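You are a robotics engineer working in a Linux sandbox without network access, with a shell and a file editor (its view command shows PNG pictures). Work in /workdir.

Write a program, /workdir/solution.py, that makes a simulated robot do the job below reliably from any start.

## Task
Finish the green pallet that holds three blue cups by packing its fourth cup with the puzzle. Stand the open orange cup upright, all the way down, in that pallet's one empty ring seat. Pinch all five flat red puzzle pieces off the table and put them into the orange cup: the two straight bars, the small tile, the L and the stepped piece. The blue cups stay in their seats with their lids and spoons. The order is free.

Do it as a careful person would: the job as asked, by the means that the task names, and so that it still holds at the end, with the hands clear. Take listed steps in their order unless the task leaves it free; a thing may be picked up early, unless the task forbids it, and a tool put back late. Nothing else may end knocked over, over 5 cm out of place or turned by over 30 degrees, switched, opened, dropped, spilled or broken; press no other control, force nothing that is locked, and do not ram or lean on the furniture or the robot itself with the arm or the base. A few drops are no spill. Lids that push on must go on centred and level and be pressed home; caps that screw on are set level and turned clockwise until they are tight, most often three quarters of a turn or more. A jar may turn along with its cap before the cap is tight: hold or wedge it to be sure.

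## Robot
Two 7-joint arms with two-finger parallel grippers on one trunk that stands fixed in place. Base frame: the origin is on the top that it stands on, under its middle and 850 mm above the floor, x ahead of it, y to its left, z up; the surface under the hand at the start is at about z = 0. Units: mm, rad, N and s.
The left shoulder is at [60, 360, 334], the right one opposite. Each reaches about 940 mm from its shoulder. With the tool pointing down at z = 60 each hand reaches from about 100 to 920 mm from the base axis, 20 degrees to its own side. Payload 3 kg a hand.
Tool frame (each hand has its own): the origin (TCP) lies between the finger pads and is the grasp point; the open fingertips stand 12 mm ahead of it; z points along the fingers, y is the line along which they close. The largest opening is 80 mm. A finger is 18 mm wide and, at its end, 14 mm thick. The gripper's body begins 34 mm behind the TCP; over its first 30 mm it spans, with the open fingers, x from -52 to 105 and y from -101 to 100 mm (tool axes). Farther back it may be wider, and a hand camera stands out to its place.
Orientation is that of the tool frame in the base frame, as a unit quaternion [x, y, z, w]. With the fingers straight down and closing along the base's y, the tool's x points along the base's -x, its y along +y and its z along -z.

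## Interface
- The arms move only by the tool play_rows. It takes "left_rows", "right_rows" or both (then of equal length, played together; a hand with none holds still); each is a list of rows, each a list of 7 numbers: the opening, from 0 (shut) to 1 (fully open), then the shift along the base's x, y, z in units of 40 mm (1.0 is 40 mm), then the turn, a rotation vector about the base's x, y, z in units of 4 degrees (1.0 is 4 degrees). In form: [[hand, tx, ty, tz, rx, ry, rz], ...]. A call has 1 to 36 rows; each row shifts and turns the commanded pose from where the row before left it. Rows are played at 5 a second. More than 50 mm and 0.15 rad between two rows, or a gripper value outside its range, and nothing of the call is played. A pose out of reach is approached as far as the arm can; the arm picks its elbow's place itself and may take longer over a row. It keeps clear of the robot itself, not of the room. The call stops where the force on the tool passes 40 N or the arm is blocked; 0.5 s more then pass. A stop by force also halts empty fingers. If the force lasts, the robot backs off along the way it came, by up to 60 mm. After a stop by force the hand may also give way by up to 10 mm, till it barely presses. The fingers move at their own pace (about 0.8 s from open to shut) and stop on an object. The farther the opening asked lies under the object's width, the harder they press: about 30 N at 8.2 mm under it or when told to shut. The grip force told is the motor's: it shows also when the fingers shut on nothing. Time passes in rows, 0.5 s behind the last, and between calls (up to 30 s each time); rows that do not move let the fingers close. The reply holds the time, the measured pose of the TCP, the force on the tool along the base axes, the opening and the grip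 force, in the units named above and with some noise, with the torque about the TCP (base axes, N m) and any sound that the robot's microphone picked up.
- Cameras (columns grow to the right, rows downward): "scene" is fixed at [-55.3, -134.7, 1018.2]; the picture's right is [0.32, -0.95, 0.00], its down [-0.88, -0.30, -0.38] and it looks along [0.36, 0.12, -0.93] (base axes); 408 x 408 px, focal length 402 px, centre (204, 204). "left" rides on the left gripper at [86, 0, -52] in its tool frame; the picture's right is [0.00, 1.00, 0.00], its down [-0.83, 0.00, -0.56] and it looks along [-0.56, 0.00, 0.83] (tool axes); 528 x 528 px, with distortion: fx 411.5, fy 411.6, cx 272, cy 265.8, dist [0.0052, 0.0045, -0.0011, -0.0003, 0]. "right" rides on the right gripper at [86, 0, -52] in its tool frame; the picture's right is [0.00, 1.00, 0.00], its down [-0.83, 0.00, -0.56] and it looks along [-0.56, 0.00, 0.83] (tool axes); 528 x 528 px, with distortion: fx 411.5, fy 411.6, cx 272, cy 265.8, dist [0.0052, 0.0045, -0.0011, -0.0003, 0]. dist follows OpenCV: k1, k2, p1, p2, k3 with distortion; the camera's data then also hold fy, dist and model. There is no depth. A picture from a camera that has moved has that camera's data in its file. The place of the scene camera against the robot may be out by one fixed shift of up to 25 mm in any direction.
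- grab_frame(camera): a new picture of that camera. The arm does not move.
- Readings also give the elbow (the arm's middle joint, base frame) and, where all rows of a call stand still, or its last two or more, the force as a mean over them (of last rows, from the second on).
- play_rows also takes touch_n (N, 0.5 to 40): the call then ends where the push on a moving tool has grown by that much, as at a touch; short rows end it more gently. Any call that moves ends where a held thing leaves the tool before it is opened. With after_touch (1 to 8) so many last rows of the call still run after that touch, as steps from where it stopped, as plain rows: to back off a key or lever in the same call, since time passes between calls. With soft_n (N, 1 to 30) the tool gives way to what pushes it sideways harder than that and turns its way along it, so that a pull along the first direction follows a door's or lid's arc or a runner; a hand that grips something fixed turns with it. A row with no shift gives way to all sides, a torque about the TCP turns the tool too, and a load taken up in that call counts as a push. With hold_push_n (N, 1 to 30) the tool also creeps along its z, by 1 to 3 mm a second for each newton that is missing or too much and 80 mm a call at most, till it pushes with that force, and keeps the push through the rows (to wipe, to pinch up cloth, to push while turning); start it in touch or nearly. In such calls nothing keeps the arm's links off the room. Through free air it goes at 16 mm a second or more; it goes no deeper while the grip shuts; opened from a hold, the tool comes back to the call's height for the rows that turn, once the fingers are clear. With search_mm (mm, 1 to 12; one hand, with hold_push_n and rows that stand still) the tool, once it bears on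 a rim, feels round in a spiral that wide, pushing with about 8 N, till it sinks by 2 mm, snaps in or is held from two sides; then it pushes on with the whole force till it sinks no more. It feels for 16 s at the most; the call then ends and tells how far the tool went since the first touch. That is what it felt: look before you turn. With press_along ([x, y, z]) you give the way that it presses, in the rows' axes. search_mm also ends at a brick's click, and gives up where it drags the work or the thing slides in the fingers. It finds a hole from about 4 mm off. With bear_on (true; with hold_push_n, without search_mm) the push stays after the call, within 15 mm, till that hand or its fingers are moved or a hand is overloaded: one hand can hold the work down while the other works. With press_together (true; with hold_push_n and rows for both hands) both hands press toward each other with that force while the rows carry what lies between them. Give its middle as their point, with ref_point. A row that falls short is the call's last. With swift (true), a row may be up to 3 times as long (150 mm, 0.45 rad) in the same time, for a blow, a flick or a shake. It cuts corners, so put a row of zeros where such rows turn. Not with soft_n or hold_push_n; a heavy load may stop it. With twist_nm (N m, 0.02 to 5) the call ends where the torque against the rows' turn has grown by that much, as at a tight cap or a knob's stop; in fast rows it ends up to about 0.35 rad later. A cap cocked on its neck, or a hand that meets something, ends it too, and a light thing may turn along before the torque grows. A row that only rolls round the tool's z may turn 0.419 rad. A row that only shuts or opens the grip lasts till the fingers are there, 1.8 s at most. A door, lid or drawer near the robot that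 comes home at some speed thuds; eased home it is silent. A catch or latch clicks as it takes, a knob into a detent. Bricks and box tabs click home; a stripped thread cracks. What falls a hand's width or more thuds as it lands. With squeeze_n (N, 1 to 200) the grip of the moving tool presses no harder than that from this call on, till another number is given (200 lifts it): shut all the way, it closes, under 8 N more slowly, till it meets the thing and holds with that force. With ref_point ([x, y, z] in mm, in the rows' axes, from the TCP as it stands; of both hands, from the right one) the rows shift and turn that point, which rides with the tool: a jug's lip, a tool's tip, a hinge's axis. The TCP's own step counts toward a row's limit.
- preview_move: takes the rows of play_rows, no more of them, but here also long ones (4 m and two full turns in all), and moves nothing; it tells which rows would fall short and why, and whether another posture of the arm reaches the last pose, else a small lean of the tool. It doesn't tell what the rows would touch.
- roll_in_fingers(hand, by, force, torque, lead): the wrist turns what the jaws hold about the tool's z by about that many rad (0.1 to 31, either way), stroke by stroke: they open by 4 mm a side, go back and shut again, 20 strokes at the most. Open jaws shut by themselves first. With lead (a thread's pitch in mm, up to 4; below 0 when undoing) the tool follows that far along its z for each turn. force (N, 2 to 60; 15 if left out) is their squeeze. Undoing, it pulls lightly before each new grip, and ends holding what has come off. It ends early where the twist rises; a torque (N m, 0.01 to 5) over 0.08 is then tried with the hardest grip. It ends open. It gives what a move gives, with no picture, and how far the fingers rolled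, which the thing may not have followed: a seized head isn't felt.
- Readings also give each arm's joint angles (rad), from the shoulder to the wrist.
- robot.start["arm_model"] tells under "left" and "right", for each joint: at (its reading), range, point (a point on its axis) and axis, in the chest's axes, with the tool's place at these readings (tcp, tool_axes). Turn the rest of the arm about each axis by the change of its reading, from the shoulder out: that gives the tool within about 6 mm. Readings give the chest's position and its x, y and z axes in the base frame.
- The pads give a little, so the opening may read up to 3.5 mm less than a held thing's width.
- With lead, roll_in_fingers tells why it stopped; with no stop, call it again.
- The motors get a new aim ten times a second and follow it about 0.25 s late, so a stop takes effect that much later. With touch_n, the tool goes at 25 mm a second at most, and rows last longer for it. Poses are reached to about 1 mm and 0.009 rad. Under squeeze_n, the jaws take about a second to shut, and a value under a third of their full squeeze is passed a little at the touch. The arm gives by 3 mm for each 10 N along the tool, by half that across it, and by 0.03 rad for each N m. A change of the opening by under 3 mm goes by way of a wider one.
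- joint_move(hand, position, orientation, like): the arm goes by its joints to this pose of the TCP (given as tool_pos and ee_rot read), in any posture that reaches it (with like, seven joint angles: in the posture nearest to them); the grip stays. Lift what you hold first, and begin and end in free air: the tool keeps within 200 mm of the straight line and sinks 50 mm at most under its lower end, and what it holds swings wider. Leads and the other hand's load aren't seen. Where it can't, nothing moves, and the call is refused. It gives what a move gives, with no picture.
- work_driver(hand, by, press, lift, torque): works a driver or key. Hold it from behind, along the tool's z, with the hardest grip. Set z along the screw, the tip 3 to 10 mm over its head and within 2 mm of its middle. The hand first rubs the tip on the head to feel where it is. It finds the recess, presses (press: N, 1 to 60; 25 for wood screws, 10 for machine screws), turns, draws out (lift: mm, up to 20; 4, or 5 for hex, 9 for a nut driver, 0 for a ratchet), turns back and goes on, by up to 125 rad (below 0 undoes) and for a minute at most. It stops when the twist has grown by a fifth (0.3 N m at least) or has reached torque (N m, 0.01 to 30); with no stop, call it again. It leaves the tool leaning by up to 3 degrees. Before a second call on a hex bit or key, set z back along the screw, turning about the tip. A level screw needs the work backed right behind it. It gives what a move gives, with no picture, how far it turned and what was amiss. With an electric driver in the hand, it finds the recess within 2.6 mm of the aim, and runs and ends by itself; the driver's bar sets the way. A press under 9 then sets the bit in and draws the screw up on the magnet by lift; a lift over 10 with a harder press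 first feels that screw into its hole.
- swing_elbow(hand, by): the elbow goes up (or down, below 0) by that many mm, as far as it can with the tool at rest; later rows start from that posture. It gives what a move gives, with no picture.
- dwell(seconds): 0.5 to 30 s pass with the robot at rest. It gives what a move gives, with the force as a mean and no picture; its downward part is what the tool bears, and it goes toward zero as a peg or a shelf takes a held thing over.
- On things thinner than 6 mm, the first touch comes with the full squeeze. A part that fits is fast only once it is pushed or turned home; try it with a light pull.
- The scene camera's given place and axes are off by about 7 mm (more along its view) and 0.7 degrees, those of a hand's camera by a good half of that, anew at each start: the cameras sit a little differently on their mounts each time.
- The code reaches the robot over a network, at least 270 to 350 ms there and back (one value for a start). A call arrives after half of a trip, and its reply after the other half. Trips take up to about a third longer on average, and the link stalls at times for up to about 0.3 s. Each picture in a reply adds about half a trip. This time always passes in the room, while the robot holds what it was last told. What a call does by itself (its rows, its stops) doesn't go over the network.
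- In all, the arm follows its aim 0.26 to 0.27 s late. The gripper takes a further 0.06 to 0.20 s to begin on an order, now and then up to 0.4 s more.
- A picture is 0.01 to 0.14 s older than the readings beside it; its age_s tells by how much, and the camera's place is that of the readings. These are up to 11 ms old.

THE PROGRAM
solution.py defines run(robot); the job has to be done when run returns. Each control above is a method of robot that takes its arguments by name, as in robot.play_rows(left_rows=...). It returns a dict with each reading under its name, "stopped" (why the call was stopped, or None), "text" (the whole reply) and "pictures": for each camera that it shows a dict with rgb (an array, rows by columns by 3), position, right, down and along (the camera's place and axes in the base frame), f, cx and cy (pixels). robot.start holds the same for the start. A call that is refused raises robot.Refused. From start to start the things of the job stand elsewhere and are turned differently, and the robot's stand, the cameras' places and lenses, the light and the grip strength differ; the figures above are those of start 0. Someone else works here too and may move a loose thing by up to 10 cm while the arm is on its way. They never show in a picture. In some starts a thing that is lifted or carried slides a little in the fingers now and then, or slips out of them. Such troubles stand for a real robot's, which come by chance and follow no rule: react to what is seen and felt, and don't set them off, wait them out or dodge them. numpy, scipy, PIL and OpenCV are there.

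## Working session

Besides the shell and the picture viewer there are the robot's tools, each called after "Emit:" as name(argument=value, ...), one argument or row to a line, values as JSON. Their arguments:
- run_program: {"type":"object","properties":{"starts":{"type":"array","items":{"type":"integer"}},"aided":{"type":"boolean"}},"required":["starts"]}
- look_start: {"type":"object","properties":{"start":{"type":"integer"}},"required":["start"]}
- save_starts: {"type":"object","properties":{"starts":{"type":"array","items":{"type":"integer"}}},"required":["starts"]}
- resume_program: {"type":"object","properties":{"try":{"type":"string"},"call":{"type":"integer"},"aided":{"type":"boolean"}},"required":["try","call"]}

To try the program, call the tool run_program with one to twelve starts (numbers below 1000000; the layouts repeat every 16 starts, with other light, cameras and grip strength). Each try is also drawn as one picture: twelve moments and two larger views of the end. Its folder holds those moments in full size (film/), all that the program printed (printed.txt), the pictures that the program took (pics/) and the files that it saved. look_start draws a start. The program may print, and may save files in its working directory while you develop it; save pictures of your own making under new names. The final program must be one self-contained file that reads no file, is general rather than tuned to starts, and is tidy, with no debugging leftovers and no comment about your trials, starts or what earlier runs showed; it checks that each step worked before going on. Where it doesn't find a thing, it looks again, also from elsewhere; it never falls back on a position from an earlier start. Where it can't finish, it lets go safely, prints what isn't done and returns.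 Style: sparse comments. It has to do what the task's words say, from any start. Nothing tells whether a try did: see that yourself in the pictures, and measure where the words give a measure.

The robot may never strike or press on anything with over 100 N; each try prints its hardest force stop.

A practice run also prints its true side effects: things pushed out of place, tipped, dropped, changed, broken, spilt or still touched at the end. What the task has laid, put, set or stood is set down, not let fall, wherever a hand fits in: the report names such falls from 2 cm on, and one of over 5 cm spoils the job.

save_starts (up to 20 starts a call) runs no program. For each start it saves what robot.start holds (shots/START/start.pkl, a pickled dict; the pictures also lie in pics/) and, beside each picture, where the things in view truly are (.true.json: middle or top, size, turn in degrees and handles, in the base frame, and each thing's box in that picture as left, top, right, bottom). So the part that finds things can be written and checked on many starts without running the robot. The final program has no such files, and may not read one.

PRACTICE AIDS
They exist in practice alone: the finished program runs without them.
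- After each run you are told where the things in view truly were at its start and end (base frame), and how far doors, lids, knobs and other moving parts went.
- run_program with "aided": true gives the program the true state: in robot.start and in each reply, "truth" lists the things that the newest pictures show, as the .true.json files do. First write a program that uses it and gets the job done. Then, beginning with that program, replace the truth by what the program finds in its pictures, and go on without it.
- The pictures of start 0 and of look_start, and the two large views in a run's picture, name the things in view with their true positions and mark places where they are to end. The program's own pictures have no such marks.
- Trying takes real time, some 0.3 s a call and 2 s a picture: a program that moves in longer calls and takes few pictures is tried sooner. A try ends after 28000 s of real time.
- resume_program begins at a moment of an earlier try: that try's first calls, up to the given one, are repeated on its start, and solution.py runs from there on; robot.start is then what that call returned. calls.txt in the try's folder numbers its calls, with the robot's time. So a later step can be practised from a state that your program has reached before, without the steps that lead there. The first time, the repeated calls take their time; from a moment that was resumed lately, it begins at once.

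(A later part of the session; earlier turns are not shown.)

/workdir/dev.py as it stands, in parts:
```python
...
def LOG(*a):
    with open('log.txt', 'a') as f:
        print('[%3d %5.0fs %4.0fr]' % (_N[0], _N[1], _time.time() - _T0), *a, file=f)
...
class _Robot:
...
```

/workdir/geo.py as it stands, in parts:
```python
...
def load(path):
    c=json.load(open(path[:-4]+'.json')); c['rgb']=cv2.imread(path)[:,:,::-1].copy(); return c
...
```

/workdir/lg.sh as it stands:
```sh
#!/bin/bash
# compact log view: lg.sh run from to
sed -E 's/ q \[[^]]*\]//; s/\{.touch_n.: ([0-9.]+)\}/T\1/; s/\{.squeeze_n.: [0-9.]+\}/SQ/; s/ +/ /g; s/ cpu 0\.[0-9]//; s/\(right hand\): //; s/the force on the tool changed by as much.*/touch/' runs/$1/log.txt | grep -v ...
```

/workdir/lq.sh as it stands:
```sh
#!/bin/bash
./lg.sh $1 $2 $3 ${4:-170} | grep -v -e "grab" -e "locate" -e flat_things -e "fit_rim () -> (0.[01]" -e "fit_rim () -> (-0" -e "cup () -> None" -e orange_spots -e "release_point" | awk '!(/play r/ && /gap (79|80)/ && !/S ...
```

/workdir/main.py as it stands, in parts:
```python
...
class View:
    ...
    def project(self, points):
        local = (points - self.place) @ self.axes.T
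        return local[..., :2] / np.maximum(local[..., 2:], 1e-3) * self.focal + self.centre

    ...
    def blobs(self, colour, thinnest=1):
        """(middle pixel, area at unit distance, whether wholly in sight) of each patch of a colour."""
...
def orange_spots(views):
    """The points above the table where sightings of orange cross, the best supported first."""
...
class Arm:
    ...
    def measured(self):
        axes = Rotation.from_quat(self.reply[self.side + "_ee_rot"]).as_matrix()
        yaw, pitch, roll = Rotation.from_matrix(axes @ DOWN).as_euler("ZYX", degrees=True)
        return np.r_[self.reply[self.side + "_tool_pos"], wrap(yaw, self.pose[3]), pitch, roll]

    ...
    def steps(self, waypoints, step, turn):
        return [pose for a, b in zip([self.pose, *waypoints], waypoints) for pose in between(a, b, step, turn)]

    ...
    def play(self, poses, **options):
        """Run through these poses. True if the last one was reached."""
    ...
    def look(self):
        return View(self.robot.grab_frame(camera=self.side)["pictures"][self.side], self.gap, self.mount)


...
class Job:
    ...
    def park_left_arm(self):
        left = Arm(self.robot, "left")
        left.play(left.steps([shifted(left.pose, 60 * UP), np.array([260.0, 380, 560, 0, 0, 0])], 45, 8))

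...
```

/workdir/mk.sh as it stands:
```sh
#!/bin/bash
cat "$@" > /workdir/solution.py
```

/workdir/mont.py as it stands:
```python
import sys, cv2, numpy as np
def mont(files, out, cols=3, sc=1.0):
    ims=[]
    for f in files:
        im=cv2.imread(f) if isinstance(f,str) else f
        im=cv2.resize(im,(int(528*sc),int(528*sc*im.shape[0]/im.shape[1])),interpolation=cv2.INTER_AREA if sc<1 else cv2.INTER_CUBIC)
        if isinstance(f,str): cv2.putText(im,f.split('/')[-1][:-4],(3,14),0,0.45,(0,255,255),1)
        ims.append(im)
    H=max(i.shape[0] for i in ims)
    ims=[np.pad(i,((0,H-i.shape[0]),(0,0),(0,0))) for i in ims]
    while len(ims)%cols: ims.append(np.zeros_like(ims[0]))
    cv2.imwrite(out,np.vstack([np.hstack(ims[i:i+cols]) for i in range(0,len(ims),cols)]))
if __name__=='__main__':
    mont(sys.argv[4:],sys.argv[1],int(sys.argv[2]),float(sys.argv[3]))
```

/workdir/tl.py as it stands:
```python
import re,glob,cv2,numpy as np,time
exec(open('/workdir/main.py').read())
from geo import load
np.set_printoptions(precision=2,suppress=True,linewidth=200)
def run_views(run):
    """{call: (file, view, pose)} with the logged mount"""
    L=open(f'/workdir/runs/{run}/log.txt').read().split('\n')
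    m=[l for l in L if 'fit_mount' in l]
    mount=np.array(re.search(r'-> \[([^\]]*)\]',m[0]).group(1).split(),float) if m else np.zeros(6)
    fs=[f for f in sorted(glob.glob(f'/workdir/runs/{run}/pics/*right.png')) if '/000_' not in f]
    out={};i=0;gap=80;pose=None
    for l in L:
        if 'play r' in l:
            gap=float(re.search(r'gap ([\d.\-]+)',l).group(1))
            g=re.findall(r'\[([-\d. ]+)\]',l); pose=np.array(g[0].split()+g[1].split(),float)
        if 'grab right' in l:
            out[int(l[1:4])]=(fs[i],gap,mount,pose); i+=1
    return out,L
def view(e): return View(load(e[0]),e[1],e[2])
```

View /workdir/runs/019_start326/film.png

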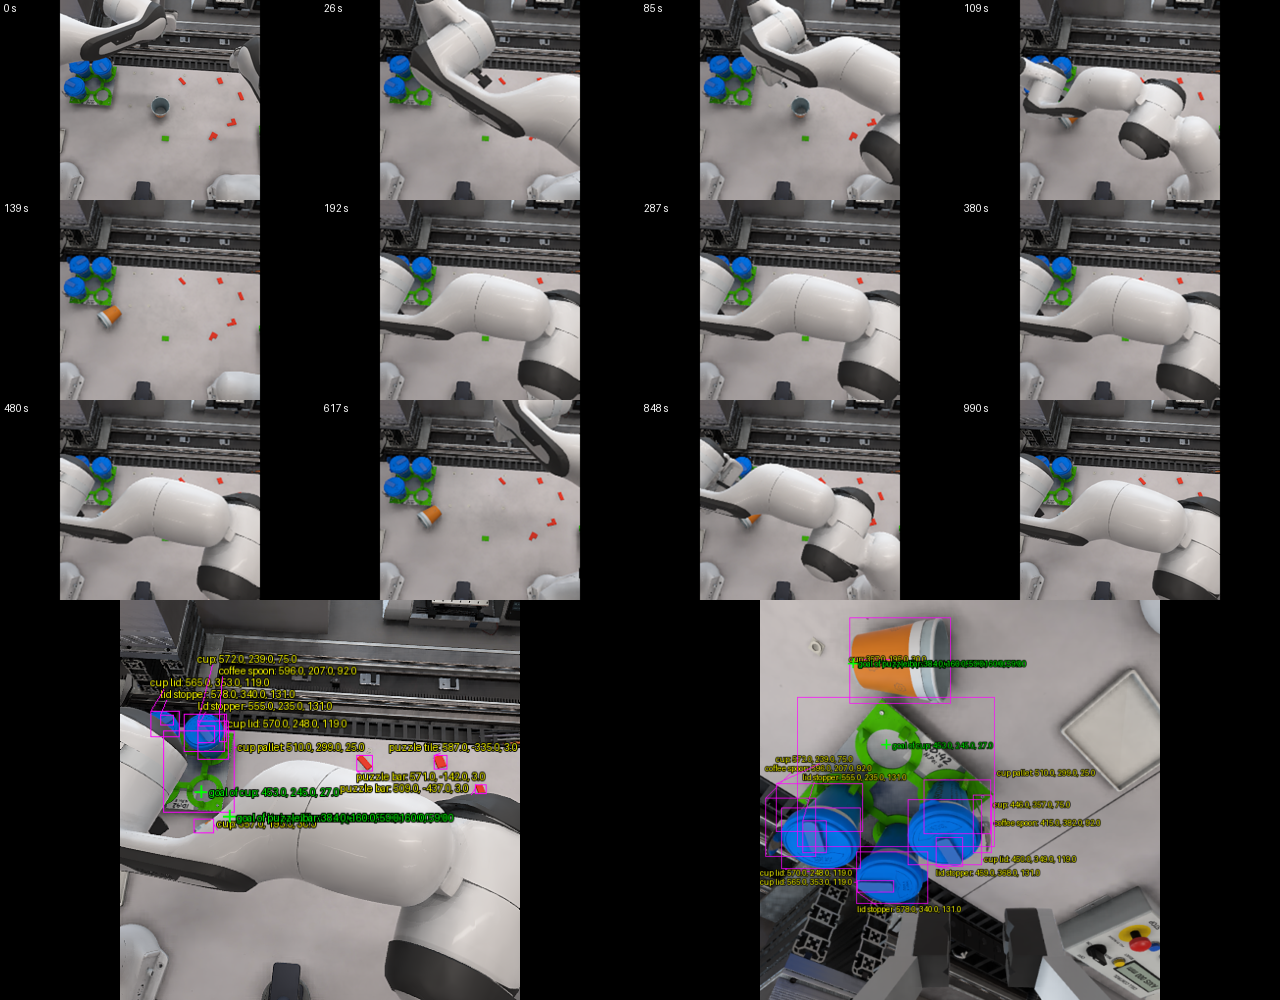

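```bash
cd /workdir && for r in 016_start10{0,1,2,3,4,5,6,7,8,9} 016_start11{0,1} 019_start{200,202,204,205,206,210,320,322,326,328,333,334}; do echo -n "$r: "; grep "preview" runs/$r/log.txt | sed -E 's/.*\(row [0-9]+: ([^;]*);.*/\1/; s/.*preview //' | cut -c1-50 | sort | uniq -c | tr '\n' '|' | sed -E 's/ +/ /g' | cut -c1-230; echo; done
```

```text
016_start100:  11 every row is in reach|

016_start101:  19 every row is in reach|

016_start102:  9 every row is in reach|

016_start103:  19 every row is in reach|

016_start104:  19 every row is in reach|

016_start105:  9 every row is in reach|

016_start106:  8 every row is in reach|

016_start107:  8 every row is in reach|

016_start108:  13 every row is in reach|

016_start109:  6 every row is in reach|

016_start110:  15 every row is in reach|

016_start111:  7 every row is in reach|

019_start200:  19 every row is in reach|

019_start202:  60 every row is in reach|

019_start204:  15 every row is in reach|

019_start205:  11 every row is in reach|

019_start206:  14 every row is in reach|

019_start210:  17 every row is in reach|

019_start320:  5 every row is in reach|

019_start322:  4 every row is in reach|

019_start326:  1 every row is in reach| 20 the arm is stretched| 520 the arm would meet the other arm|

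019_start328:  1 every row is in reach|

019_start333:  5 every row is in reach| 2 the arm would meet the other arm| 4 the arm would meet the robot's body|

019_start334:  2 every row is in reach| 4 right hand would fall short: row 2, 3, 4, 5, 6, 7,| 73 the arm would meet the other arm| 116 the arm would meet the robot's body|
```

```bash
cd /workdir && ./lq.sh 019_start328 36 125 200 | awk '!/preview/ || (c++%12==0)' | grep -v fit_piece | head -70; echo; ./lq.sh 019_start334 36 260 200 | awk '!/preview/ || (c++%12==0)' | grep -v fit_piece | head -70
```

```text
36 play r 18 [293.1 -33.3 157.6] [114. 0.3 -8. ] gap 31.9 
37 fit_rim () -> (0.82, [332.07 -14.66 95. ])
37 hover_over_cup () -> Hold(1 [298. -30. 83. 114. 0. -8.] -> [361. 130. 110. 105. 0. -8.] gap 32 w 4)
38 play r 21 T2.0 [297.8 -30.5 82.2] [114.1 -0.2 -7.8] gap 31.9 
39 play r 3 SQ [297.9 -30.5 82.5] [114. -0.2 -7.9] gap 4.4 
40 play r 6 [297.8 -29.5 146.8] [114.1 -0.1 -7.9] gap 4.4 
40 DROP cup back 46.12801233932379 [327.63 99.38 147. 105. 0. -7.97]
41 play r 11 [361.5 130.1 147.6] [105.1 -0.2 -8.2] gap 0.1 
42 play r 4 [361.5 130.1 147.6] [105.1 -0.2 -8.2] gap 0.1 
42 !! move_cup dropped on purpose
42 !! seat_cup dropped on purpose
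43 play r 5 [362.9 129.7 330. ] [105.1 -0.2 -8.1] gap 0.1 
62 fit_rim () -> (0.44, [37.56 -1.33 95. ])
62 find_standing_cup () -> Cup([37.6 -1.3 0. ] axis [0. 0. 1.] loop [-0.71 -0.71 0. ] tilt 0.0)
62 survey () -> None
66 measure_seat () -> None
71 fit_rim () -> (0.37, [36.47 -3.36 95. ])
71 fit_rim () -> (0.35, [-85.25 4.9 95. ])
71 !! seat_cup the cup is not where it was
90 survey () -> None

36 play r 18 [352.2 67.5 157.4] [119.7 -0.1 -8.2] gap 32.4 
37 fit_rim () -> (0.78, [389.52 90.03 95. ])
37 hover_over_cup () -> Hold(1 [357. 71. 83. 120. 0. -8.] -> [415. 233. 110. 90. 0. -8.] gap 32 w 4)
38 play r 21 T2.0 [356.4 70.9 83.1] [120.2 -0.1 -8.2] gap 32.4 
39 play r 3 SQ [356.5 70.8 83.4] [120.2 -0.1 -8.3] gap 4.4 
40 play r 6 [357. 71.4 147. ] [120.2 0.3 -7.8] gap 4.2 
40 DROP cup back 73.01624723122737 [365.22 187.51 147. 90. 0. -7.97]
41 play r 11 [414.8 233.4 146.3] [89.9 0.1 -7.7] gap 0.2 
42 play r 4 [414.8 233.4 146.4] [89.9 0.1 -7.7] gap 0.2 
42 !! move_cup dropped on purpose
42 !! seat_cup dropped on purpose
43 play r 5 [415.1 232.9 329.2] [89.9 0.1 -7.7] gap 0.2 
61 find_fallen_cup () -> Cup([322.4 193.8 29.2] axis [-0.98 -0.04 0.2 ] loop [ 0.13 -0.89 0.44] tilt 78.6)
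61 survey () -> None
71 find_fallen_cup () -> Cup([323.5 195.2 25. ] axis [-0.98 -0.02 0.19] loop [-0.1 0.89 -0.44] tilt 79.1)
71 free_spot () -> [304.13 99.13 0. ]
72 preview right hand would fall short: row 1, 2, 3, 4, 5, 6, 7, 8, 9, 10, 11, 12, 13, 14, 15, 16, 17, 18, 19, 20, 21, 22, 23, 24, 25 (row 1: the arm would meet the other arm; short by 47
84 preview right hand would fall short: row 1, 2, 3, 4, 5, 6, 7, 8, 9, 10, 11, 12, 13, 14, 15, 16, 17 (row 1: the arm would meet the other arm; short by 47.0 mm and 0.0 rad; another postu
96 preview right hand would fall short: row 1, 2, 3, 4, 5, 6, 7, 8, 9, 10, 11, 12, 13, 14, 15 (row 1: the arm would meet the other arm; short by 47.0 mm and 0.0 rad; another posture of th
108 preview right hand would fall short: row 1, 2, 3, 4, 5, 6, 7, 8, 9, 10, 11, 12, 13, 14, 15, 16, 17, 18, 19, 20, 21, 22, 23, 24, 25, 26, 27, 28, 29 (row 1: the arm would meet the other 
120 preview right hand would fall short: row 1, 2, 3, 4, 5, 6, 7, 8, 9, 10, 11, 12, 13, 14, 15, 16, 17, 18, 19, 20, 21, 22 (row 1: the arm would meet the other arm; short by 47.0 mm and 0.
131 !! hover_over_cup no way to carry the cup was found
131 !! move_cup no way to carry the cup was found
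131 !! seat_cup no way to carry the cup was found
132 play r 1 [274.8 211.4 312.9] [74. 29.2 0.3] gap 32.3 
133 play r 3 [274.8 211.4 312.9] [74. 29.2 0.3] gap 32.3 
151 find_fallen_cup () -> Cup([320.3 194.4 28. ] axis [-0.96 -0.07 0.26] loop [-0.17 0.91 -0.38] tilt 75.1)
151 survey () -> None
162 find_fallen_cup () -> Cup([323.5 195.3 25.4] axis [-0.98 -0.02 0.19] loop [ 0.11 -0.89 0.44] tilt 79.1)
162 free_spot () -> [304.13 99.13 0. ]
163 preview right hand would fall short: row 1, 2, 3, 4, 5, 6, 7, 8, 9, 10, 11, 12, 13, 14, 15 (row 1: the arm would meet the other arm; short by 40.0 mm and 0.0 rad; another posture of th
175 preview right hand would fall short: row 2, 3, 4, 5, 6 (row 2: the arm would meet the other arm; short by 34.0 mm and 0.314 rad; another posture of the arm reaches the last pose)
178 fit_held_cup () -> Cup([324.3 195.3 28.2] axis [-0.99 -0.02 0.16] loop [ 0.09 -0.9 0.44] tilt 80.8)
178 hover_over_cup () -> Hold(30 [288. 194. 40. 1. 11. 0.] -> [305. 99. 41. 1. 8. 0.] gap 80 w 64)
180 play r 3 SQ [287.4 195.5 40. ] [ 1.3 11. 0. ] gap 67.4 
181 play r 6 [288.3 195.5 104.9] [ 1.8 10.9 0.1] gap 67.4 
181 DROP cup back 61.999025267620986 [292.11 170.55 104.89 1.46 10.16 0. ]
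182 play r 6 [287.5 195.6 329.9] [ 1.7 10.9 0.1] gap 67.4 
200 survey () -> None
246 fit_rim () -> (0.41, [36.21 -3.31 95. ])
246 find_standing_cup () -> Cup([36.2 -3.3 0. ] axis [0. 0. 1.] loop [-0.71 -0.71 0. ] tilt 0.0)
246 survey () -> None
250 measure_seat () -> None
255 fit_rim () -> (0.35, [36.72 -3.42 95. ])
255 fit_rim () -> (0.34, [-83.14 4.08 95. ])
255 find_fallen_cup () -> Cup([ 26.8 -183.7 32.2] axis [-0.85 0.47 0.24] loop [0.53 0.75 0.4 ] tilt 76.0)
255 !! seat_cup the cup does not stand on the table
```

```bash
cd /workdir && ./lg.sh 019_start328 60 260 200 | grep -v -e "play r" -e grab -e locate -e "fit_piece" -e flat_things | head -60; ls runs/019_start328/pics | sed -n '15,32p' | tr '\n' ' '
```

```text
[ 62 138s 235r] fit_rim () -> (0.02, [ 212.49 -646.43 95. ])
[ 62 138s 236r] fit_rim () -> (0.04, [ 206.72 -551.22 95. ])
[ 62 138s 236r] fit_rim () -> (0.01, [ 320.64 -520.54 95. ])
[ 62 138s 238r] fit_rim () -> (0.44, [37.56 -1.33 95. ])
[ 62 138s 238r] find_standing_cup () -> Cup([37.6 -1.3 0. ] axis [0. 0. 1.] loop [-0.71 -0.71 0. ] tilt 0.0) cpu 2.2
[ 62 138s 255r] survey () -> None cpu 12.3
[ 66 159s 276r] measure_seat () -> None cpu 3.2
[ 71 170s 289r] fit_rim () -> (0.37, [36.47 -3.36 95. ])
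[ 71 170s 289r] fit_rim () -> (0.35, [-85.25 4.9 95. ])
[ 71 170s 289r] fit_rim () -> (0.19, [ 8.33 -10.32 95. ])
[ 71 170s 289r] fit_rim () -> (0.18, [ 34.04 -36.67 95. ])
[ 71 170s 289r] find_standing_cup () -> None
[ 71 170s 290r] fit_rim () -> (0.04, [293.7 112.07 122. ])
[ 71 170s 290r] fit_rim () -> (0.05, [299.58 63.51 122. ])
[ 71 170s 290r] fit_rim () -> (0.02, [301.41 29.59 122. ])
[ 71 170s 290r] fit_rim () -> (0.03, [293.09 140.02 122. ])
[ 71 170s 290r] find_standing_cup () -> None
[ 71 170s 290r] orange_spots () -> ()
[ 71 170s 290r] find_fallen_cup () -> None
[ 71 170s 290r] !! seat_cup the cup is not where it was
[ 90 201s 331r] fit_rim () -> (0.04, [ 214.66 -645.87 95. ])
[ 90 201s 332r] fit_rim () -> (0.03, [ 206.7 -550.62 95. ])
[ 90 201s 334r] fit_rim () -> (0.02, [ 312.57 -517.02 95. ])
[ 90 201s 334r] fit_rim () -> (0.02, [ 319.52 -645.6 95. ])
[ 90 201s 334r] find_standing_cup () -> None cpu 3.0
[ 90 201s 335r] fit_rim () -> (0.05, [379.69 105.91 122. ])
[ 90 201s 336r] fit_rim () -> (0.02, [385.53 199.51 122. ])
[ 90 201s 337r] fit_rim () -> (0.01, [386.79 221.75 122. ])
[ 90 201s 337r] fit_rim () -> (0.04, [352.39 207.34 122. ])
[ 90 201s 337r] find_standing_cup () -> None cpu 1.4
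[ 90 201s 337r] orange_spots () -> ()
[ 90 201s 337r] find_fallen_cup () -> None
[ 90 201s 351r] survey () -> None cpu 14.8
[136 300s 461r] fit_rim () -> (0.01, [399.96 260.59 95. ])
[136 300s 462r] fit_rim () -> (0.03, [525.71 137.3 95. ])
[136 300s 463r] fit_rim () -> (0.41, [37.07 -3.27 95. ]) cpu 1.0
[136 300s 463r] fit_rim () -> (0.00, [514.05 260.07 95. ])
[136 300s 463r] find_standing_cup () -> Cup([37.1 -3.3 0. ] axis [0. 0. 1.] loop [-0.84 -0.54 0. ] tilt 0.0) cpu 4.9
[136 300s 476r] survey () -> None cpu 19.0
[140 326s 497r] measure_seat () -> None cpu 3.0
[145 337s 508r] fit_rim () -> (0.36, [36.63 -3.59 95. ])
[145 337s 508r] fit_rim () -> (0.36, [-85. 4.73 95. ])
[145 337s 509r] fit_rim () -> (0.20, [ 0.77 -6.64 95. ])
[145 337s 509r] fit_rim () -> (0.14, [ 21.14 -36.44 95. ])
[145 337s 509r] find_standing_cup () -> None
[145 337s 509r] fit_rim () -> (0.04, [289.7 114.83 122. ])
[145 337s 509r] fit_rim () -> (0.04, [295.89 64.06 122. ])
[145 337s 509r] fit_rim () -> (0.05, [290.84 87.06 122. ])
[145 337s 509r] fit_rim () -> (0.02, [299.92 28.48 122. ])
[145 337s 509r] find_standing_cup () -> None
[145 337s 509r] orange_spots () -> ()
[145 337s 509r] find_fallen_cup () -> None
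[145 337s 509r] !! seat_cup the cup is not where it was
[164 367s 550r] fit_rim () -> (0.03, [ 214.86 -645.26 95. ])
[164 367s 550r] fit_rim () -> (0.03, [ 206.44 -550.9 95. ])
[164 367s 550r] fit_rim () -> (0.02, [ 320.63 -523.14 95. ])
[164 367s 551r] fit_rim () -> (0.00, [ 324.74 -654.44 95. ])
[164 367s 551r] find_standing_cup () -> None cpu 1.9
[164 367s 551r] fit_rim () -> (0.05, [382.43 101.97 122. ])
[164 367s 552r] fit_rim () -> (0.02, [385.12 199.26 122. ])
015_right.json 015_right.png 018_right.json 018_right.png 020_right.json 020_right.png 022_right.json 022_right.png 025_right.json 025_right.png 028_right.json 028_right.png 031_right.json 031_right.png 033_right.json 033_right.png 036_right.json 036_right.png 
```

View /workdir/runs/019_start328/film.png

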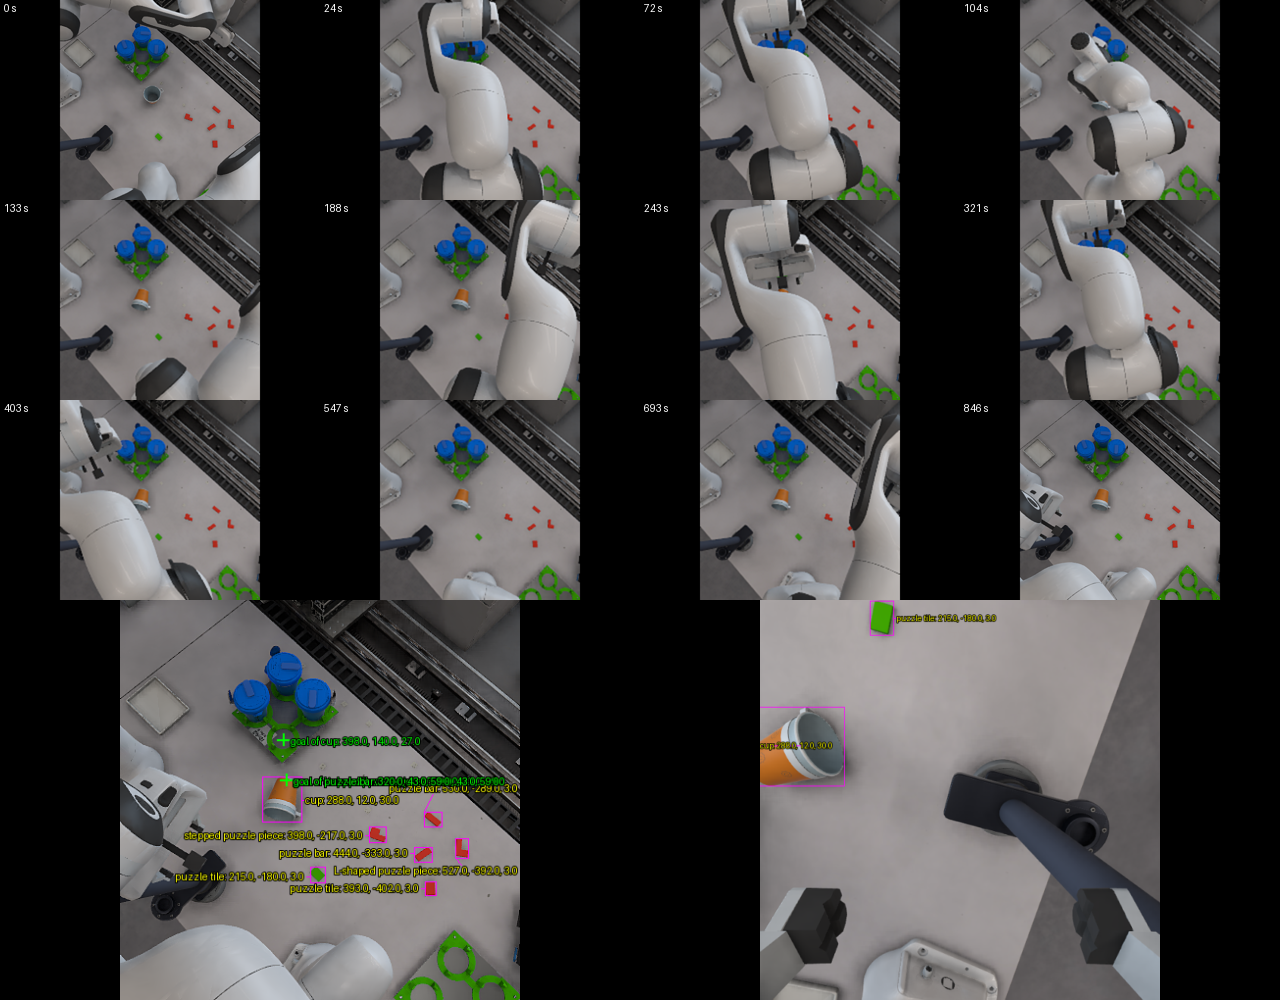

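```bash
cd /workdir && cat > tmp/o1.py <<'E'
import sys; sys.path.insert(0,'/workdir')
from tl import *
V,L=run_views('019_start328')
ks=[k for k in V if 43<k<=62]
print(ks)
ims=[]
for k in ks:
    v=view(V[k]); p=v.project(np.array([300.,22,50]))
    pic=load(V[k][0]); rgb=np.asarray(pic['rgb'])[...,:3]
    if 0<p[0]<528 and 0<p[1]<528:
        x,y=p.astype(int); patch=rgb[y-3:y+4,x-3:x+4].reshape(-1,3).mean(0)
        f=rgb.astype(float)+1
        grey=f[(f.max(2)<1.25*f.min(2))&(f.min(2)>70)]; t=np.percentile(grey,70,axis=0)
        r,g,b=patch/t
        print(k,p,patch,t,'r/g',r/g,'r/b',r/b,'yel',(g-b)/(r-b),v.layers['orange'].sum(), v.blobs('orange',5))
        im=rgb.copy(); im[v.layers['orange']>0]=(0,255,255); ims.append(im)
cv2.imwrite('tmp/o.png',np.hstack(ims)[...,::-1])
print(orange_spots([view(V[k]) for k in ks]))
E
python3 tmp/o1.py
```

```text
[45, 47, 50, 52, 54, 56, 58, 60, 62]
45 [287.74 369.54] [167.96 102.69  47.92] [153. 149. 151.] r/g 1.592773569417168 r/b 3.4592922915901174 yel 0.4765057674899707 2395 [(array([290.98, 370.49]), np.float64(0.014081313830861279), True)]
47 [162.84 107.49] [183.24 111.88  52.33] [146. 143. 145.] r/g 1.6042502736227655 r/b 3.4779641185647425 yel 0.47134198924550696 3591 [(array([170.1 , 111.42]), np.float64(0.021124922803698806), True)]
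50 [329.3  185.86] [182.08 110.96  49.71] [163. 159. 161.] r/g 1.6007090702085576 r/b 3.6176221705098377 yel 0.4813575861513061 3017 [(array([332.71, 184.6 ]), np.float64(0.01774776913021761), True)]
[array([304.06,  26.68,  10.  ])]
```

```bash
cd /workdir && python3 - <<'E'
import re,glob
for d in sorted(glob.glob('runs/01[2-9]_*')):
    try: L=open(d+'/log.txt').read().split('\n')
    except: continue
    out=[];sc=[]
    for l in L:
        m=re.search(r'fit_rim \(\) -> \(([-\d.]+), \[([^\]]*)\]',l)
        if m: sc.append((float(m.group(1)),m.group(2).split()))
        m=re.search(r'find_standing_cup \(\) -> Cup\(\[([^\]]*)\]',l)
        if m:
            p=[float(x) for x in m.group(1).split()]
            s=[a for a,b in sc[-4:] if abs(float(b[0])-p[0])<1 and abs(float(b[1])-p[1])<1]
            out.append('%s@%d,%d,%d'%(s[0] if s else '?',*p))
    print(d[5:],' '.join(out[:8]))
E
cat t9.py | head -40; cat t10.py | head -40
```

```text
012_start0 
012_start1 
012_start11 
012_start12 
012_start14 
012_start15 
012_start4 
012_start5 
012_start7 
012_start9 
014_start1 0.67@406,-3,0 0.56@405,-4,0
015_start0 0.68@210,-50,0 0.77@209,-50,0 0.78@228,-40,0
015_start13 0.72@277,-56,0 0.73@277,-56,0
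015_start14 0.77@390,90,0 0.75@389,90,0 0.78@333,134,0 0.75@333,134,0 0.79@370,157,0 0.75@370,157,0
015_start2 0.78@418,-1,0 0.79@418,-1,0
015_start3 0.8@368,-58,0 0.79@368,-58,0 0.75@295,81,0
015_start6 0.8@396,-43,0 0.78@396,-43,0
015_start8 0.8@331,-14,0 0.79@332,-14,0 0.73@255,11,0 0.72@224,-54,0 0.76@224,-54,0
015_start9 0.71@231,-61,0 0.72@231,-61,0 0.73@313,-63,0 0.75@312,-63,0 0.73@305,-19,0
016_start100 0.78@430,-61,0 0.77@431,-61,0 0.65@452,88,27 0.66@454,-53,0 0.63@453,88,27 0.66@455,-54,0
016_start101 0.73@305,-23,0 0.74@305,-22,0 0.57@331,191,27 0.62@314,48,0 0.58@331,191,27 0.6@315,46,0 0.62@332,192,27 0.6@315,47,0
016_start102 0.77@396,-42,0 0.77@396,-42,0 0.59@455,245,27 0.59@336,80,0
016_start103 0.75@294,18,0 0.75@294,17,0 0.59@452,233,27 0.58@336,81,0 0.6@453,232,27 0.57@337,80,0 0.58@454,234,27 0.57@335,80,0
016_start104 0.77@331,-14,0 0.79@331,-14,0 0.62@399,143,27 0.47@405,-4,0 0.65@398,141,27 0.46@405,-4,0 0.65@398,141,27 0.44@406,-8,0
016_start105 0.7@231,-61,0 0.73@231,-61,0 0.6@366,142,27 0.55@404,-3,0
016_start106 0.77@286,-85,0 0.81@286,-86,0 0.68@455,128,27 0.63@448,-13,0
016_start107 0.76@342,-176,0 0.75@341,-176,0
016_start108 0.77@314,3,0 0.75@314,3,0 0.62@347,142,27 0.65@318,-3,0 0.59@347,141,27 0.64@318,-2,0
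016_start109 0.76@277,-57,0 0.77@277,-56,0
016_start110 0.79@389,90,0 0.74@389,90,0 0.61@452,236,27 0.6@334,82,0 0.61@452,235,27 0.61@334,80,0 0.6@451,236,27 0.63@335,82,0
016_start111 0.74@288,-91,0 0.79@288,-91,0 0.72@297,-162,0 0.77@297,-162,0
017_start8 0.75@294,80,0 0.75@294,80,0 0.73@294,80,0 0.74@295,80,0 0.75@294,80,0 0.72@294,80,0 0.75@295,80,0 0.74@294,80,0
018_start0 0.69@239,117,27
019_start200 0.77@332,-13,0 0.73@332,-13,0
019_start202 0.77@285,-85,0 0.78@285,-85,0
019_start204 0.77@316,4,0 0.71@316,4,0
019_start205 0.77@278,-56,0 0.79@278,-57,0
019_start206 0.72@390,88,0 0.74@390,89,0
019_start210 0.77@417,-1,0 0.74@417,-1,0
019_start320 0.71@210,-50,0 0.78@209,-51,0 0.43@39,-2,0 0.45@40,-1,0 0.79@228,-41,0
019_start322 0.72@418,-2,0 0.76@418,-2,0 0.75@365,59,0
019_start326 0.8@395,-43,0 0.77@396,-43,0
019_start328 0.83@331,-14,0 0.76@331,-14,0 0.44@37,-1,0 0.41@37,-3,0 0.42@37,-1,0 0.41@37,0,0 0.4@37,0,0
019_start333 0.7@277,-57,0 0.75@278,-57,0 0.73@267,28,0 0.7@241,-18,0 0.74@241,-17,0
019_start334 0.75@389,89,0 0.72@389,90,0 0.41@36,-3,0 0.4@35,-2,0
from tl import *
_f=sleeve_filling
def sleeve_filling(v,c):
    r=_f(v,c); print('%.2f'%r,end=' '); return r
import tl; tl.sleeve_filling=sleeve_filling
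for run,rgs in (('015_start13',((43,61),(62,107),(108,153))),):
  V,L=run_views(run)
  for rg in rgs:
    vs=[view(V[k]) for k in V if rg[0]<=k<=rg[1]]
    t=time.time(); print(run,rg,'spot',np.round(orange_spots(vs)).tolist(),end=' '); c=find_fallen_cup(vs); print(c and (c.foot,c.axes[:,2],float(c.tilt),c.at(48*UP)),round(time.time()-t,1))
from tl import *
V,L=run_views('015_start13')
seat=np.array([403,91,27.])
def contrast(views,cup):
    total=count=0
    ring=lambda r: cup.at(circle(r,CUP_HEIGHT,60))[None]
    for view in views:
        lip, seen = view.sample(view.layers["pale"], ring(RIM_INNER + 1.0))
        wall, _ = view.sample(view.layers["pale"], ring(RIM_INNER - 1.2))
        grey, _ = view.sample(view.layers["grey"], ring(RIM_INNER - 2.5))
        total += (np.tanh(8 * (lip - wall) / (lip + wall + 0.2)) * grey * seen).sum(); count += seen.sum()
    return total/max(count,36)
for rg in ((43,61),(62,107),(102,107)):
    vs=[view(V[k]) for k in V if rg[0]<=k<=rg[1]]
    for z in (0,14,27,40,51):
        c=find_standing_cup(vs,np.r_[seat[:2],z],110)
        print(rg,z,c and c.foot, fit_rim(vs,np.array([366,45,z+95.]),12))
    s,r=fit_rim(vs,np.array([366,45,115.]),12,True); c=Cup.standing(r-95*UP,0)
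    s2,x=climb(lambda x: contrast(vs,c.moved(x[:3],np.r_[x[3:],0],r)),np.zeros(5),[1,1,1,3,3]); c2=c.moved(x[:3],np.r_[x[3:],0],r)
    print(s,r,s2,c2.foot,c2.tilt,c2.at(48*UP))
```

```bash
cd /workdir
cat > e6.py <<'E'

def run(robot):
    robot=_Robot(robot)
    job=Job(robot); job.park_left_arm()
    left=Arm(robot,'left'); left.pose=np.array([260.0,380,560,0,0,0])
    for yaw in (30,85,140):
        left.play(left.steps([np.array([250.0,400,600,yaw,-35,0])],45,8))
        left.look()
    arm=job.arm
    # drift the posture on purpose, then bring it back
    arm.play(arm.steps([np.array([400.0,-200,330,40,0,0])],45,8))
    for like in ([2.5,-0.9,-1.8,2.2,-1.2,1.2,0.7],[0.4,0,0,2,0,1.3,0.7],[-2.0,-0.5,2.3,2.2,0.5,1.2,-0.7],[0.4,0,0,2,0,1.3,-0.7]):
        r=robot.joint_move(hand='right',position=arm.reply['right_tool_pos'],orientation=arm.reply['right_ee_rot'],like=like)
        LOG(r['right_joint angles'],r['right_tool_pos'],r['right_ee_rot'],r['stopped'],r['right_finger_gap'])
        arm.reply=r
    arm.play(arm.steps([np.array([400.0,-200,300,40,0,0])],45,8))
    try:
        r=robot.play_rows(right_rows=[[0,0.05,0,0,0,0,0]]*4,hold_push_n=3,press_along=[0,0,-1],touch_n=10); LOG(r['text'])
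    except robot.Refused as e: LOG('refused',e)
    arm.reply=robot.dwell(seconds=0.5); arm.pose=arm.measured()
    try:
        r=robot.play_rows(right_rows=[[0,0.05,0,0,0,0,0]]*4,hold_push_n=3,press_along=[0,0,-1],soft_n=6); LOG(r['text'])
    except robot.Refused as e: LOG('refused',e)
E
./mk.sh main.py dev.py e6.py
```

```text
(no output)
```

Emit:
run_program(
  starts=[0,8,6],
  aided=true,
)

```text
start 0: the program ran to its end; ended at 32 s after 16 calls; force stops 0; side effects: none; picture: runs/020_start0/film.png
truly, at the start (base frame, mm): cup middle [215.0, -57.0, 48.0], turned -48.0 degrees; loaded pallet front right seat top [239.0, 119.0, 27.0], turned -45.0 degrees; L-shaped puzzle piece middle [339.0, -80.0, 3.0], turned 62.0 degrees; stepped puzzle piece middle [397.0, -428.0, 3.0], turned -162.0 degrees; puzzle tile middle [378.0, -284.0, 3.0], turned -159.0 degrees; puzzle bar middle [497.0, -67.0, 3.0], turned -164.0 degrees; puzzle bar middle [562.0, -218.0, 3.0], turned -25.0 degrees; coffee spoon middle [367.0, 193.0, 92.0], turned -21.0 degrees; lid stopper middle [318.0, 183.0, 131.0], turned to 0.0 degrees (shut 0.0, open 80.0); cup lid middle [320.0, 204.0, 119.0], turned -9.0 degrees; cup middle [327.0, 199.0, 75.0], turned -9.0 degrees; cup pallet middle [569.0, -498.0, 25.0], turned -45.0 degrees; puzzle tile middle [336.0, -237.0, 3.0], turned -45.0 degrees; lid stopper middle [260.0, 275.0, 131.0], turned to 0.0 degrees (shut 0.0, open 80.0); cup lid middle [242.0, 275.0, 119.0], turned 119.0 degrees; cup lid middle [163.0, 191.0, 119.0], turned -174.0 degrees
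truly, at the end (base frame, mm): cup middle [215.0, -57.0, 48.0], turned -48.0 degrees; loaded pallet front right seat top [239.0, 119.0, 27.0], turned -45.0 degrees; L-shaped puzzle piece middle [339.0, -80.0, 3.0], turned 62.0 degrees; puzzle tile middle [378.0, -284.0, 3.0], turned -159.0 degrees; puzzle bar middle [497.0, -67.0, 3.0], turned -164.0 degrees; puzzle bar middle [562.0, -218.0, 3.0], turned -25.0 degrees; puzzle tile middle [336.0, -237.0, 3.0], turned -45.0 degrees; air regulator knob middle [154.0, 659.0, 315.0], turned to 180.0 degrees (shut 0.0, open 180.0); lid stopper middle [318.0, 183.0, 131.0], turned to 0.0 degrees (shut 0.0, open 80.0); cup pallet middle [569.0, -498.0, 25.0], turned -45.0 degrees; coffee spoon middle [367.0, 193.0, 92.0], turned -21.0 degrees; cup lid middle [320.0, 204.0, 119.0], turned -9.0 degrees
truly, parts that move: lid stopper turns from 0 (shut) to 80 (open) degrees: 0 at the start, 0 to 0 on the way, 0 at the end; lid stopper turns from 0 (shut) to 80 (open) degrees: 0 at the start, 0 to 0 on the way, 0 at the end; lid stopper turns from 0 (shut) to 80 (open) degrees: 0 at the start, 0 to 0 on the way, 0 at the end; air regulator knob turns from 0 (shut) to 180 (open) degrees: 180 at the start, 180 to 180 on the way, 180 at the end

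start 8: the program ran to its end; ended at 33 s after 16 calls; force stops 0; side effects: none; picture: runs/020_start8/film.png
truly, at the start (base frame, mm): cup middle [340.0, -17.0, 48.0], turned -20.0 degrees; loaded pallet front right seat top [398.0, 140.0, 27.0], turned -90.0 degrees; L-shaped puzzle piece middle [527.0, -392.0, 3.0], turned -143.0 degrees; stepped puzzle piece middle [398.0, -217.0, 3.0], turned 116.0 degrees; puzzle tile middle [393.0, -402.0, 3.0], turned -134.0 degrees; puzzle bar middle [444.0, -333.0, 3.0], turned 169.0 degrees; puzzle bar middle [530.0, -289.0, 3.0], turned -86.0 degrees; coffee spoon middle [541.0, 102.0, 92.0], turned -66.0 degrees; lid stopper middle [500.0, 130.0, 131.0], turned to 0.0 degrees (shut 0.0, open 80.0); cup lid middle [515.0, 143.0, 119.0], turned -54.0 degrees; lid stopper middle [523.0, 235.0, 131.0], turned to 0.0 degrees (shut 0.0, open 80.0); cup middle [517.0, 134.0, 75.0], turned -54.0 degrees; cup lid middle [510.0, 248.0, 119.0], turned 74.0 degrees; suction tool middle [525.0, -608.0, 60.0], turned -152.0 degrees; cup lid middle [395.0, 244.0, 119.0], turned 141.0 degrees; lid stopper middle [404.0, 263.0, 131.0], turned to 0.0 degrees (shut 0.0, open 80.0)
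truly, at the end (base frame, mm): cup middle [340.0, -17.0, 48.0], turned -20.0 degrees; loaded pallet front right seat top [398.0, 140.0, 27.0], turned -90.0 degrees; L-shaped puzzle piece middle [527.0, -392.0, 3.0], turned -143.0 degrees; stepped puzzle piece middle [398.0, -217.0, 3.0], turned 116.0 degrees; puzzle bar middle [444.0, -333.0, 3.0], turned 169.0 degrees; puzzle bar middle [530.0, -289.0, 3.0], turned -86.0 degrees; puzzle tile middle [215.0, -180.0, 3.0], turned -90.0 degrees; coffee spoon middle [541.0, 102.0, 92.0], turned -66.0 degrees; lid stopper middle [500.0, 130.0, 131.0], turned to 0.0 degrees (shut 0.0, open 80.0); cup lid middle [515.0, 143.0, 119.0], turned -54.0 degrees; cup middle [517.0, 134.0, 75.0], turned -54.0 degrees
truly, parts that move: lid stopper turns from 0 (shut) to 80 (open) degrees: 0 at the start, 0 to 0 on the way, 0 at the end; lid stopper turns from 0 (shut) to 80 (open) degrees: 0 at the start, 0 to 0 on the way, 0 at the end; lid stopper turns from 0 (shut) to 80 (open) degrees: 0 at the start, 0 to 0 on the way, 0 at the end; lid stopper turns from 0 (shut) to 80 (open) degrees: 0 at the start, 0 to 0 on the way, 0 at the end

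start 6: the program ran to its end; ended at 33 s after 16 calls; force stops 0; side effects: none; picture: runs/020_start6/film.png
truly, at the start (base frame, mm): cup middle [404.0, -40.0, 48.0], turned 22.0 degrees; loaded pallet front right seat top [453.0, 245.0, 27.0], turned -90.0 degrees; L-shaped puzzle piece middle [370.0, -383.0, 3.0], turned -73.0 degrees; stepped puzzle piece middle [293.0, -297.0, 3.0], turned -27.0 degrees; puzzle tile middle [587.0, -335.0, 3.0], turned -161.0 degrees; puzzle bar middle [571.0, -142.0, 3.0], turned -138.0 degrees; puzzle bar middle [509.0, -437.0, 3.0], turned 18.0 degrees; coffee spoon middle [596.0, 207.0, 92.0], turned -66.0 degrees; lid stopper middle [555.0, 235.0, 131.0], turned to 0.0 degrees (shut 0.0, open 80.0); cup lid middle [570.0, 248.0, 119.0], turned -54.0 degrees; suction tool middle [525.0, -608.0, 60.0], turned -152.0 degrees; cup middle [572.0, 239.0, 75.0], turned -54.0 degrees; lid stopper middle [578.0, 340.0, 131.0], turned to 0.0 degrees (shut 0.0, open 80.0); cup lid middle [565.0, 353.0, 119.0], turned 74.0 degrees; cup pallet middle [250.0, -605.0, 25.0], turned -90.0 degrees; cup lid middle [450.0, 349.0, 119.0], turned 141.0 degrees
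truly, at the end (base frame, mm): cup middle [404.0, -40.0, 48.0], turned 22.0 degrees; loaded pallet front right seat top [453.0, 245.0, 27.0], turned -90.0 degrees; puzzle tile middle [587.0, -335.0, 3.0], turned -161.0 degrees; puzzle bar middle [571.0, -142.0, 3.0], turned -138.0 degrees; puzzle tile middle [270.0, -75.0, 3.0], turned -90.0 degrees
truly, parts that move: lid stopper turns from 0 (shut) to 80 (open) degrees: 0 at the start, 0 to 0 on the way, 0 at the end; lid stopper turns from 0 (shut) to 80 (open) degrees: 0 at the start, 0 to 0 on the way, 0 at the end
```

```bash
cd /workdir && cut -c1-420 runs/020_start6/log.txt | grep -v "^right_\|^left_\|^chest" ; python3 mont.py tmp/o.png 3 0.8 $(ls runs/020_start{0,8,6}/pics/*left.png | grep -v 000_)
```

```text
[  1     4s    2r] play l 14  [259.2 379.5 557.3] [-0.1 -0.2 -0.2] F [-0.1, 0.1, 1.2] gap 79.7 q [ 0.26 -1.05 -0.14  2.29 -0.13  1.9   0.15] 
[  2     6s    4r] play l 9  [250.2 400.3 599.4] [ 29.9 -35.    0.1] F [0.0, 1.0, 0.5] gap 79.7 q [ 0.03 -1.37  0.04  2.47 -0.28  1.51  0.51] 
[  3     6s    6r] grab left
[  4     9s    8r] play l 7  [249.5 400.2 600. ] [ 85.3 -35.   -0.3] F [-0.6, 1.0, -0.7] gap 79.7 q [-0.45 -1.18  0.33  2.31 -0.27  1.74  1.12] 
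[  5     9s    9r] grab left
[  6    12s   11r] play l 7  [249.5 399.7 600.4] [139.9 -35.    0.4] F [-0.8, -0.2, -0.3] gap 79.7 q [-0.96 -0.99  0.54  2.07 -0.18  2.12  1.68] 
[  7    12s   13r] grab left
[  8    15s   15r] play r 7  [ 400.8 -200.7  330.5] [39.7 -0.  -0.3] F [-0.5, 0.2, 0.0] gap 80.0 q [ 0.11 -0.56  0.3   2.6   0.18  1.09 -0.4 ] 
[  9    19s   17r] joint_move time_s: 18.8
[  9    19s   17r] [1.796, -1.274, -1.026, 2.506, -0.965, 1.628, 0.569] [401.1, -200.4, 330.3] [-0.34, 0.941, 0.0, 0.002] None 80.0
[ 10    21s   19r] joint_move time_s: 21.1
[ 10    21s   19r] [1.049, -0.628, -0.56, 2.588, -0.358, 1.124, 0.04] [401.0, -200.4, 330.1] [-0.342, 0.94, -0.001, 0.003] None 80.0
[ 11    25s   21r] joint_move time_s: 24.8
[ 11    25s   21r] [-0.646, -0.927, 0.922, 2.548, 0.716, 1.335, -0.867] [400.9, -200.7, 330.1] [-0.341, 0.94, 0.0, 0.003] None 80.0
[ 12    27s   23r] joint_move time_s: 26.8
[ 12    27s   23r] [-0.063, -0.595, 0.464, 2.595, 0.283, 1.1, -0.492] [401.1, -200.3, 329.8] [-0.34, 0.941, -0.001, 0.003] None 80.0
[ 13    28s   23r] play r 1  [ 399.8 -200.4  299.8] [40.1 -0.2 -0.1] F [0.2, 0.4, 0.8] gap 80.0 q [-0.06 -0.56  0.48  2.65  0.29  1.01 -0.5 ] 
[ 14    30s   24r] play r 4 {'hold_push_n': 3, 'press_along': [0, 0, -1], 'touch_n': 10} [ 407.8 -201.3  299.8] [40.1 -0.2 -0.2] F [0.2, -0.3, 0.3] gap 0.0 q [-0.07 -0.53  0.48  2.63  0.28  1.01 -0.5 ] 
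[ 14    30s   24r] time_s: 29.5
right joints allow a turn about the tool's z of: [2.967, -4.189]
[ 15    31s   25r] dwell time_s: 30.8
[ 16    32s   27r] play r 4 {'hold_push_n': 3, 'press_along': [0, 0, -1], 'soft_n': 6} [ 415.7 -200.6  295.6] [40.1 -0.2 -0.2] F [-0.5, -0.4, -0.6] gap 0.0 q [-0.08 -0.5   0.49  2.62  0.27  0.99 -0.49] 
[ 16    32s   27r] time_s: 32.5
right joints allow a turn about the tool's z of: [2.967, -4.189]
```

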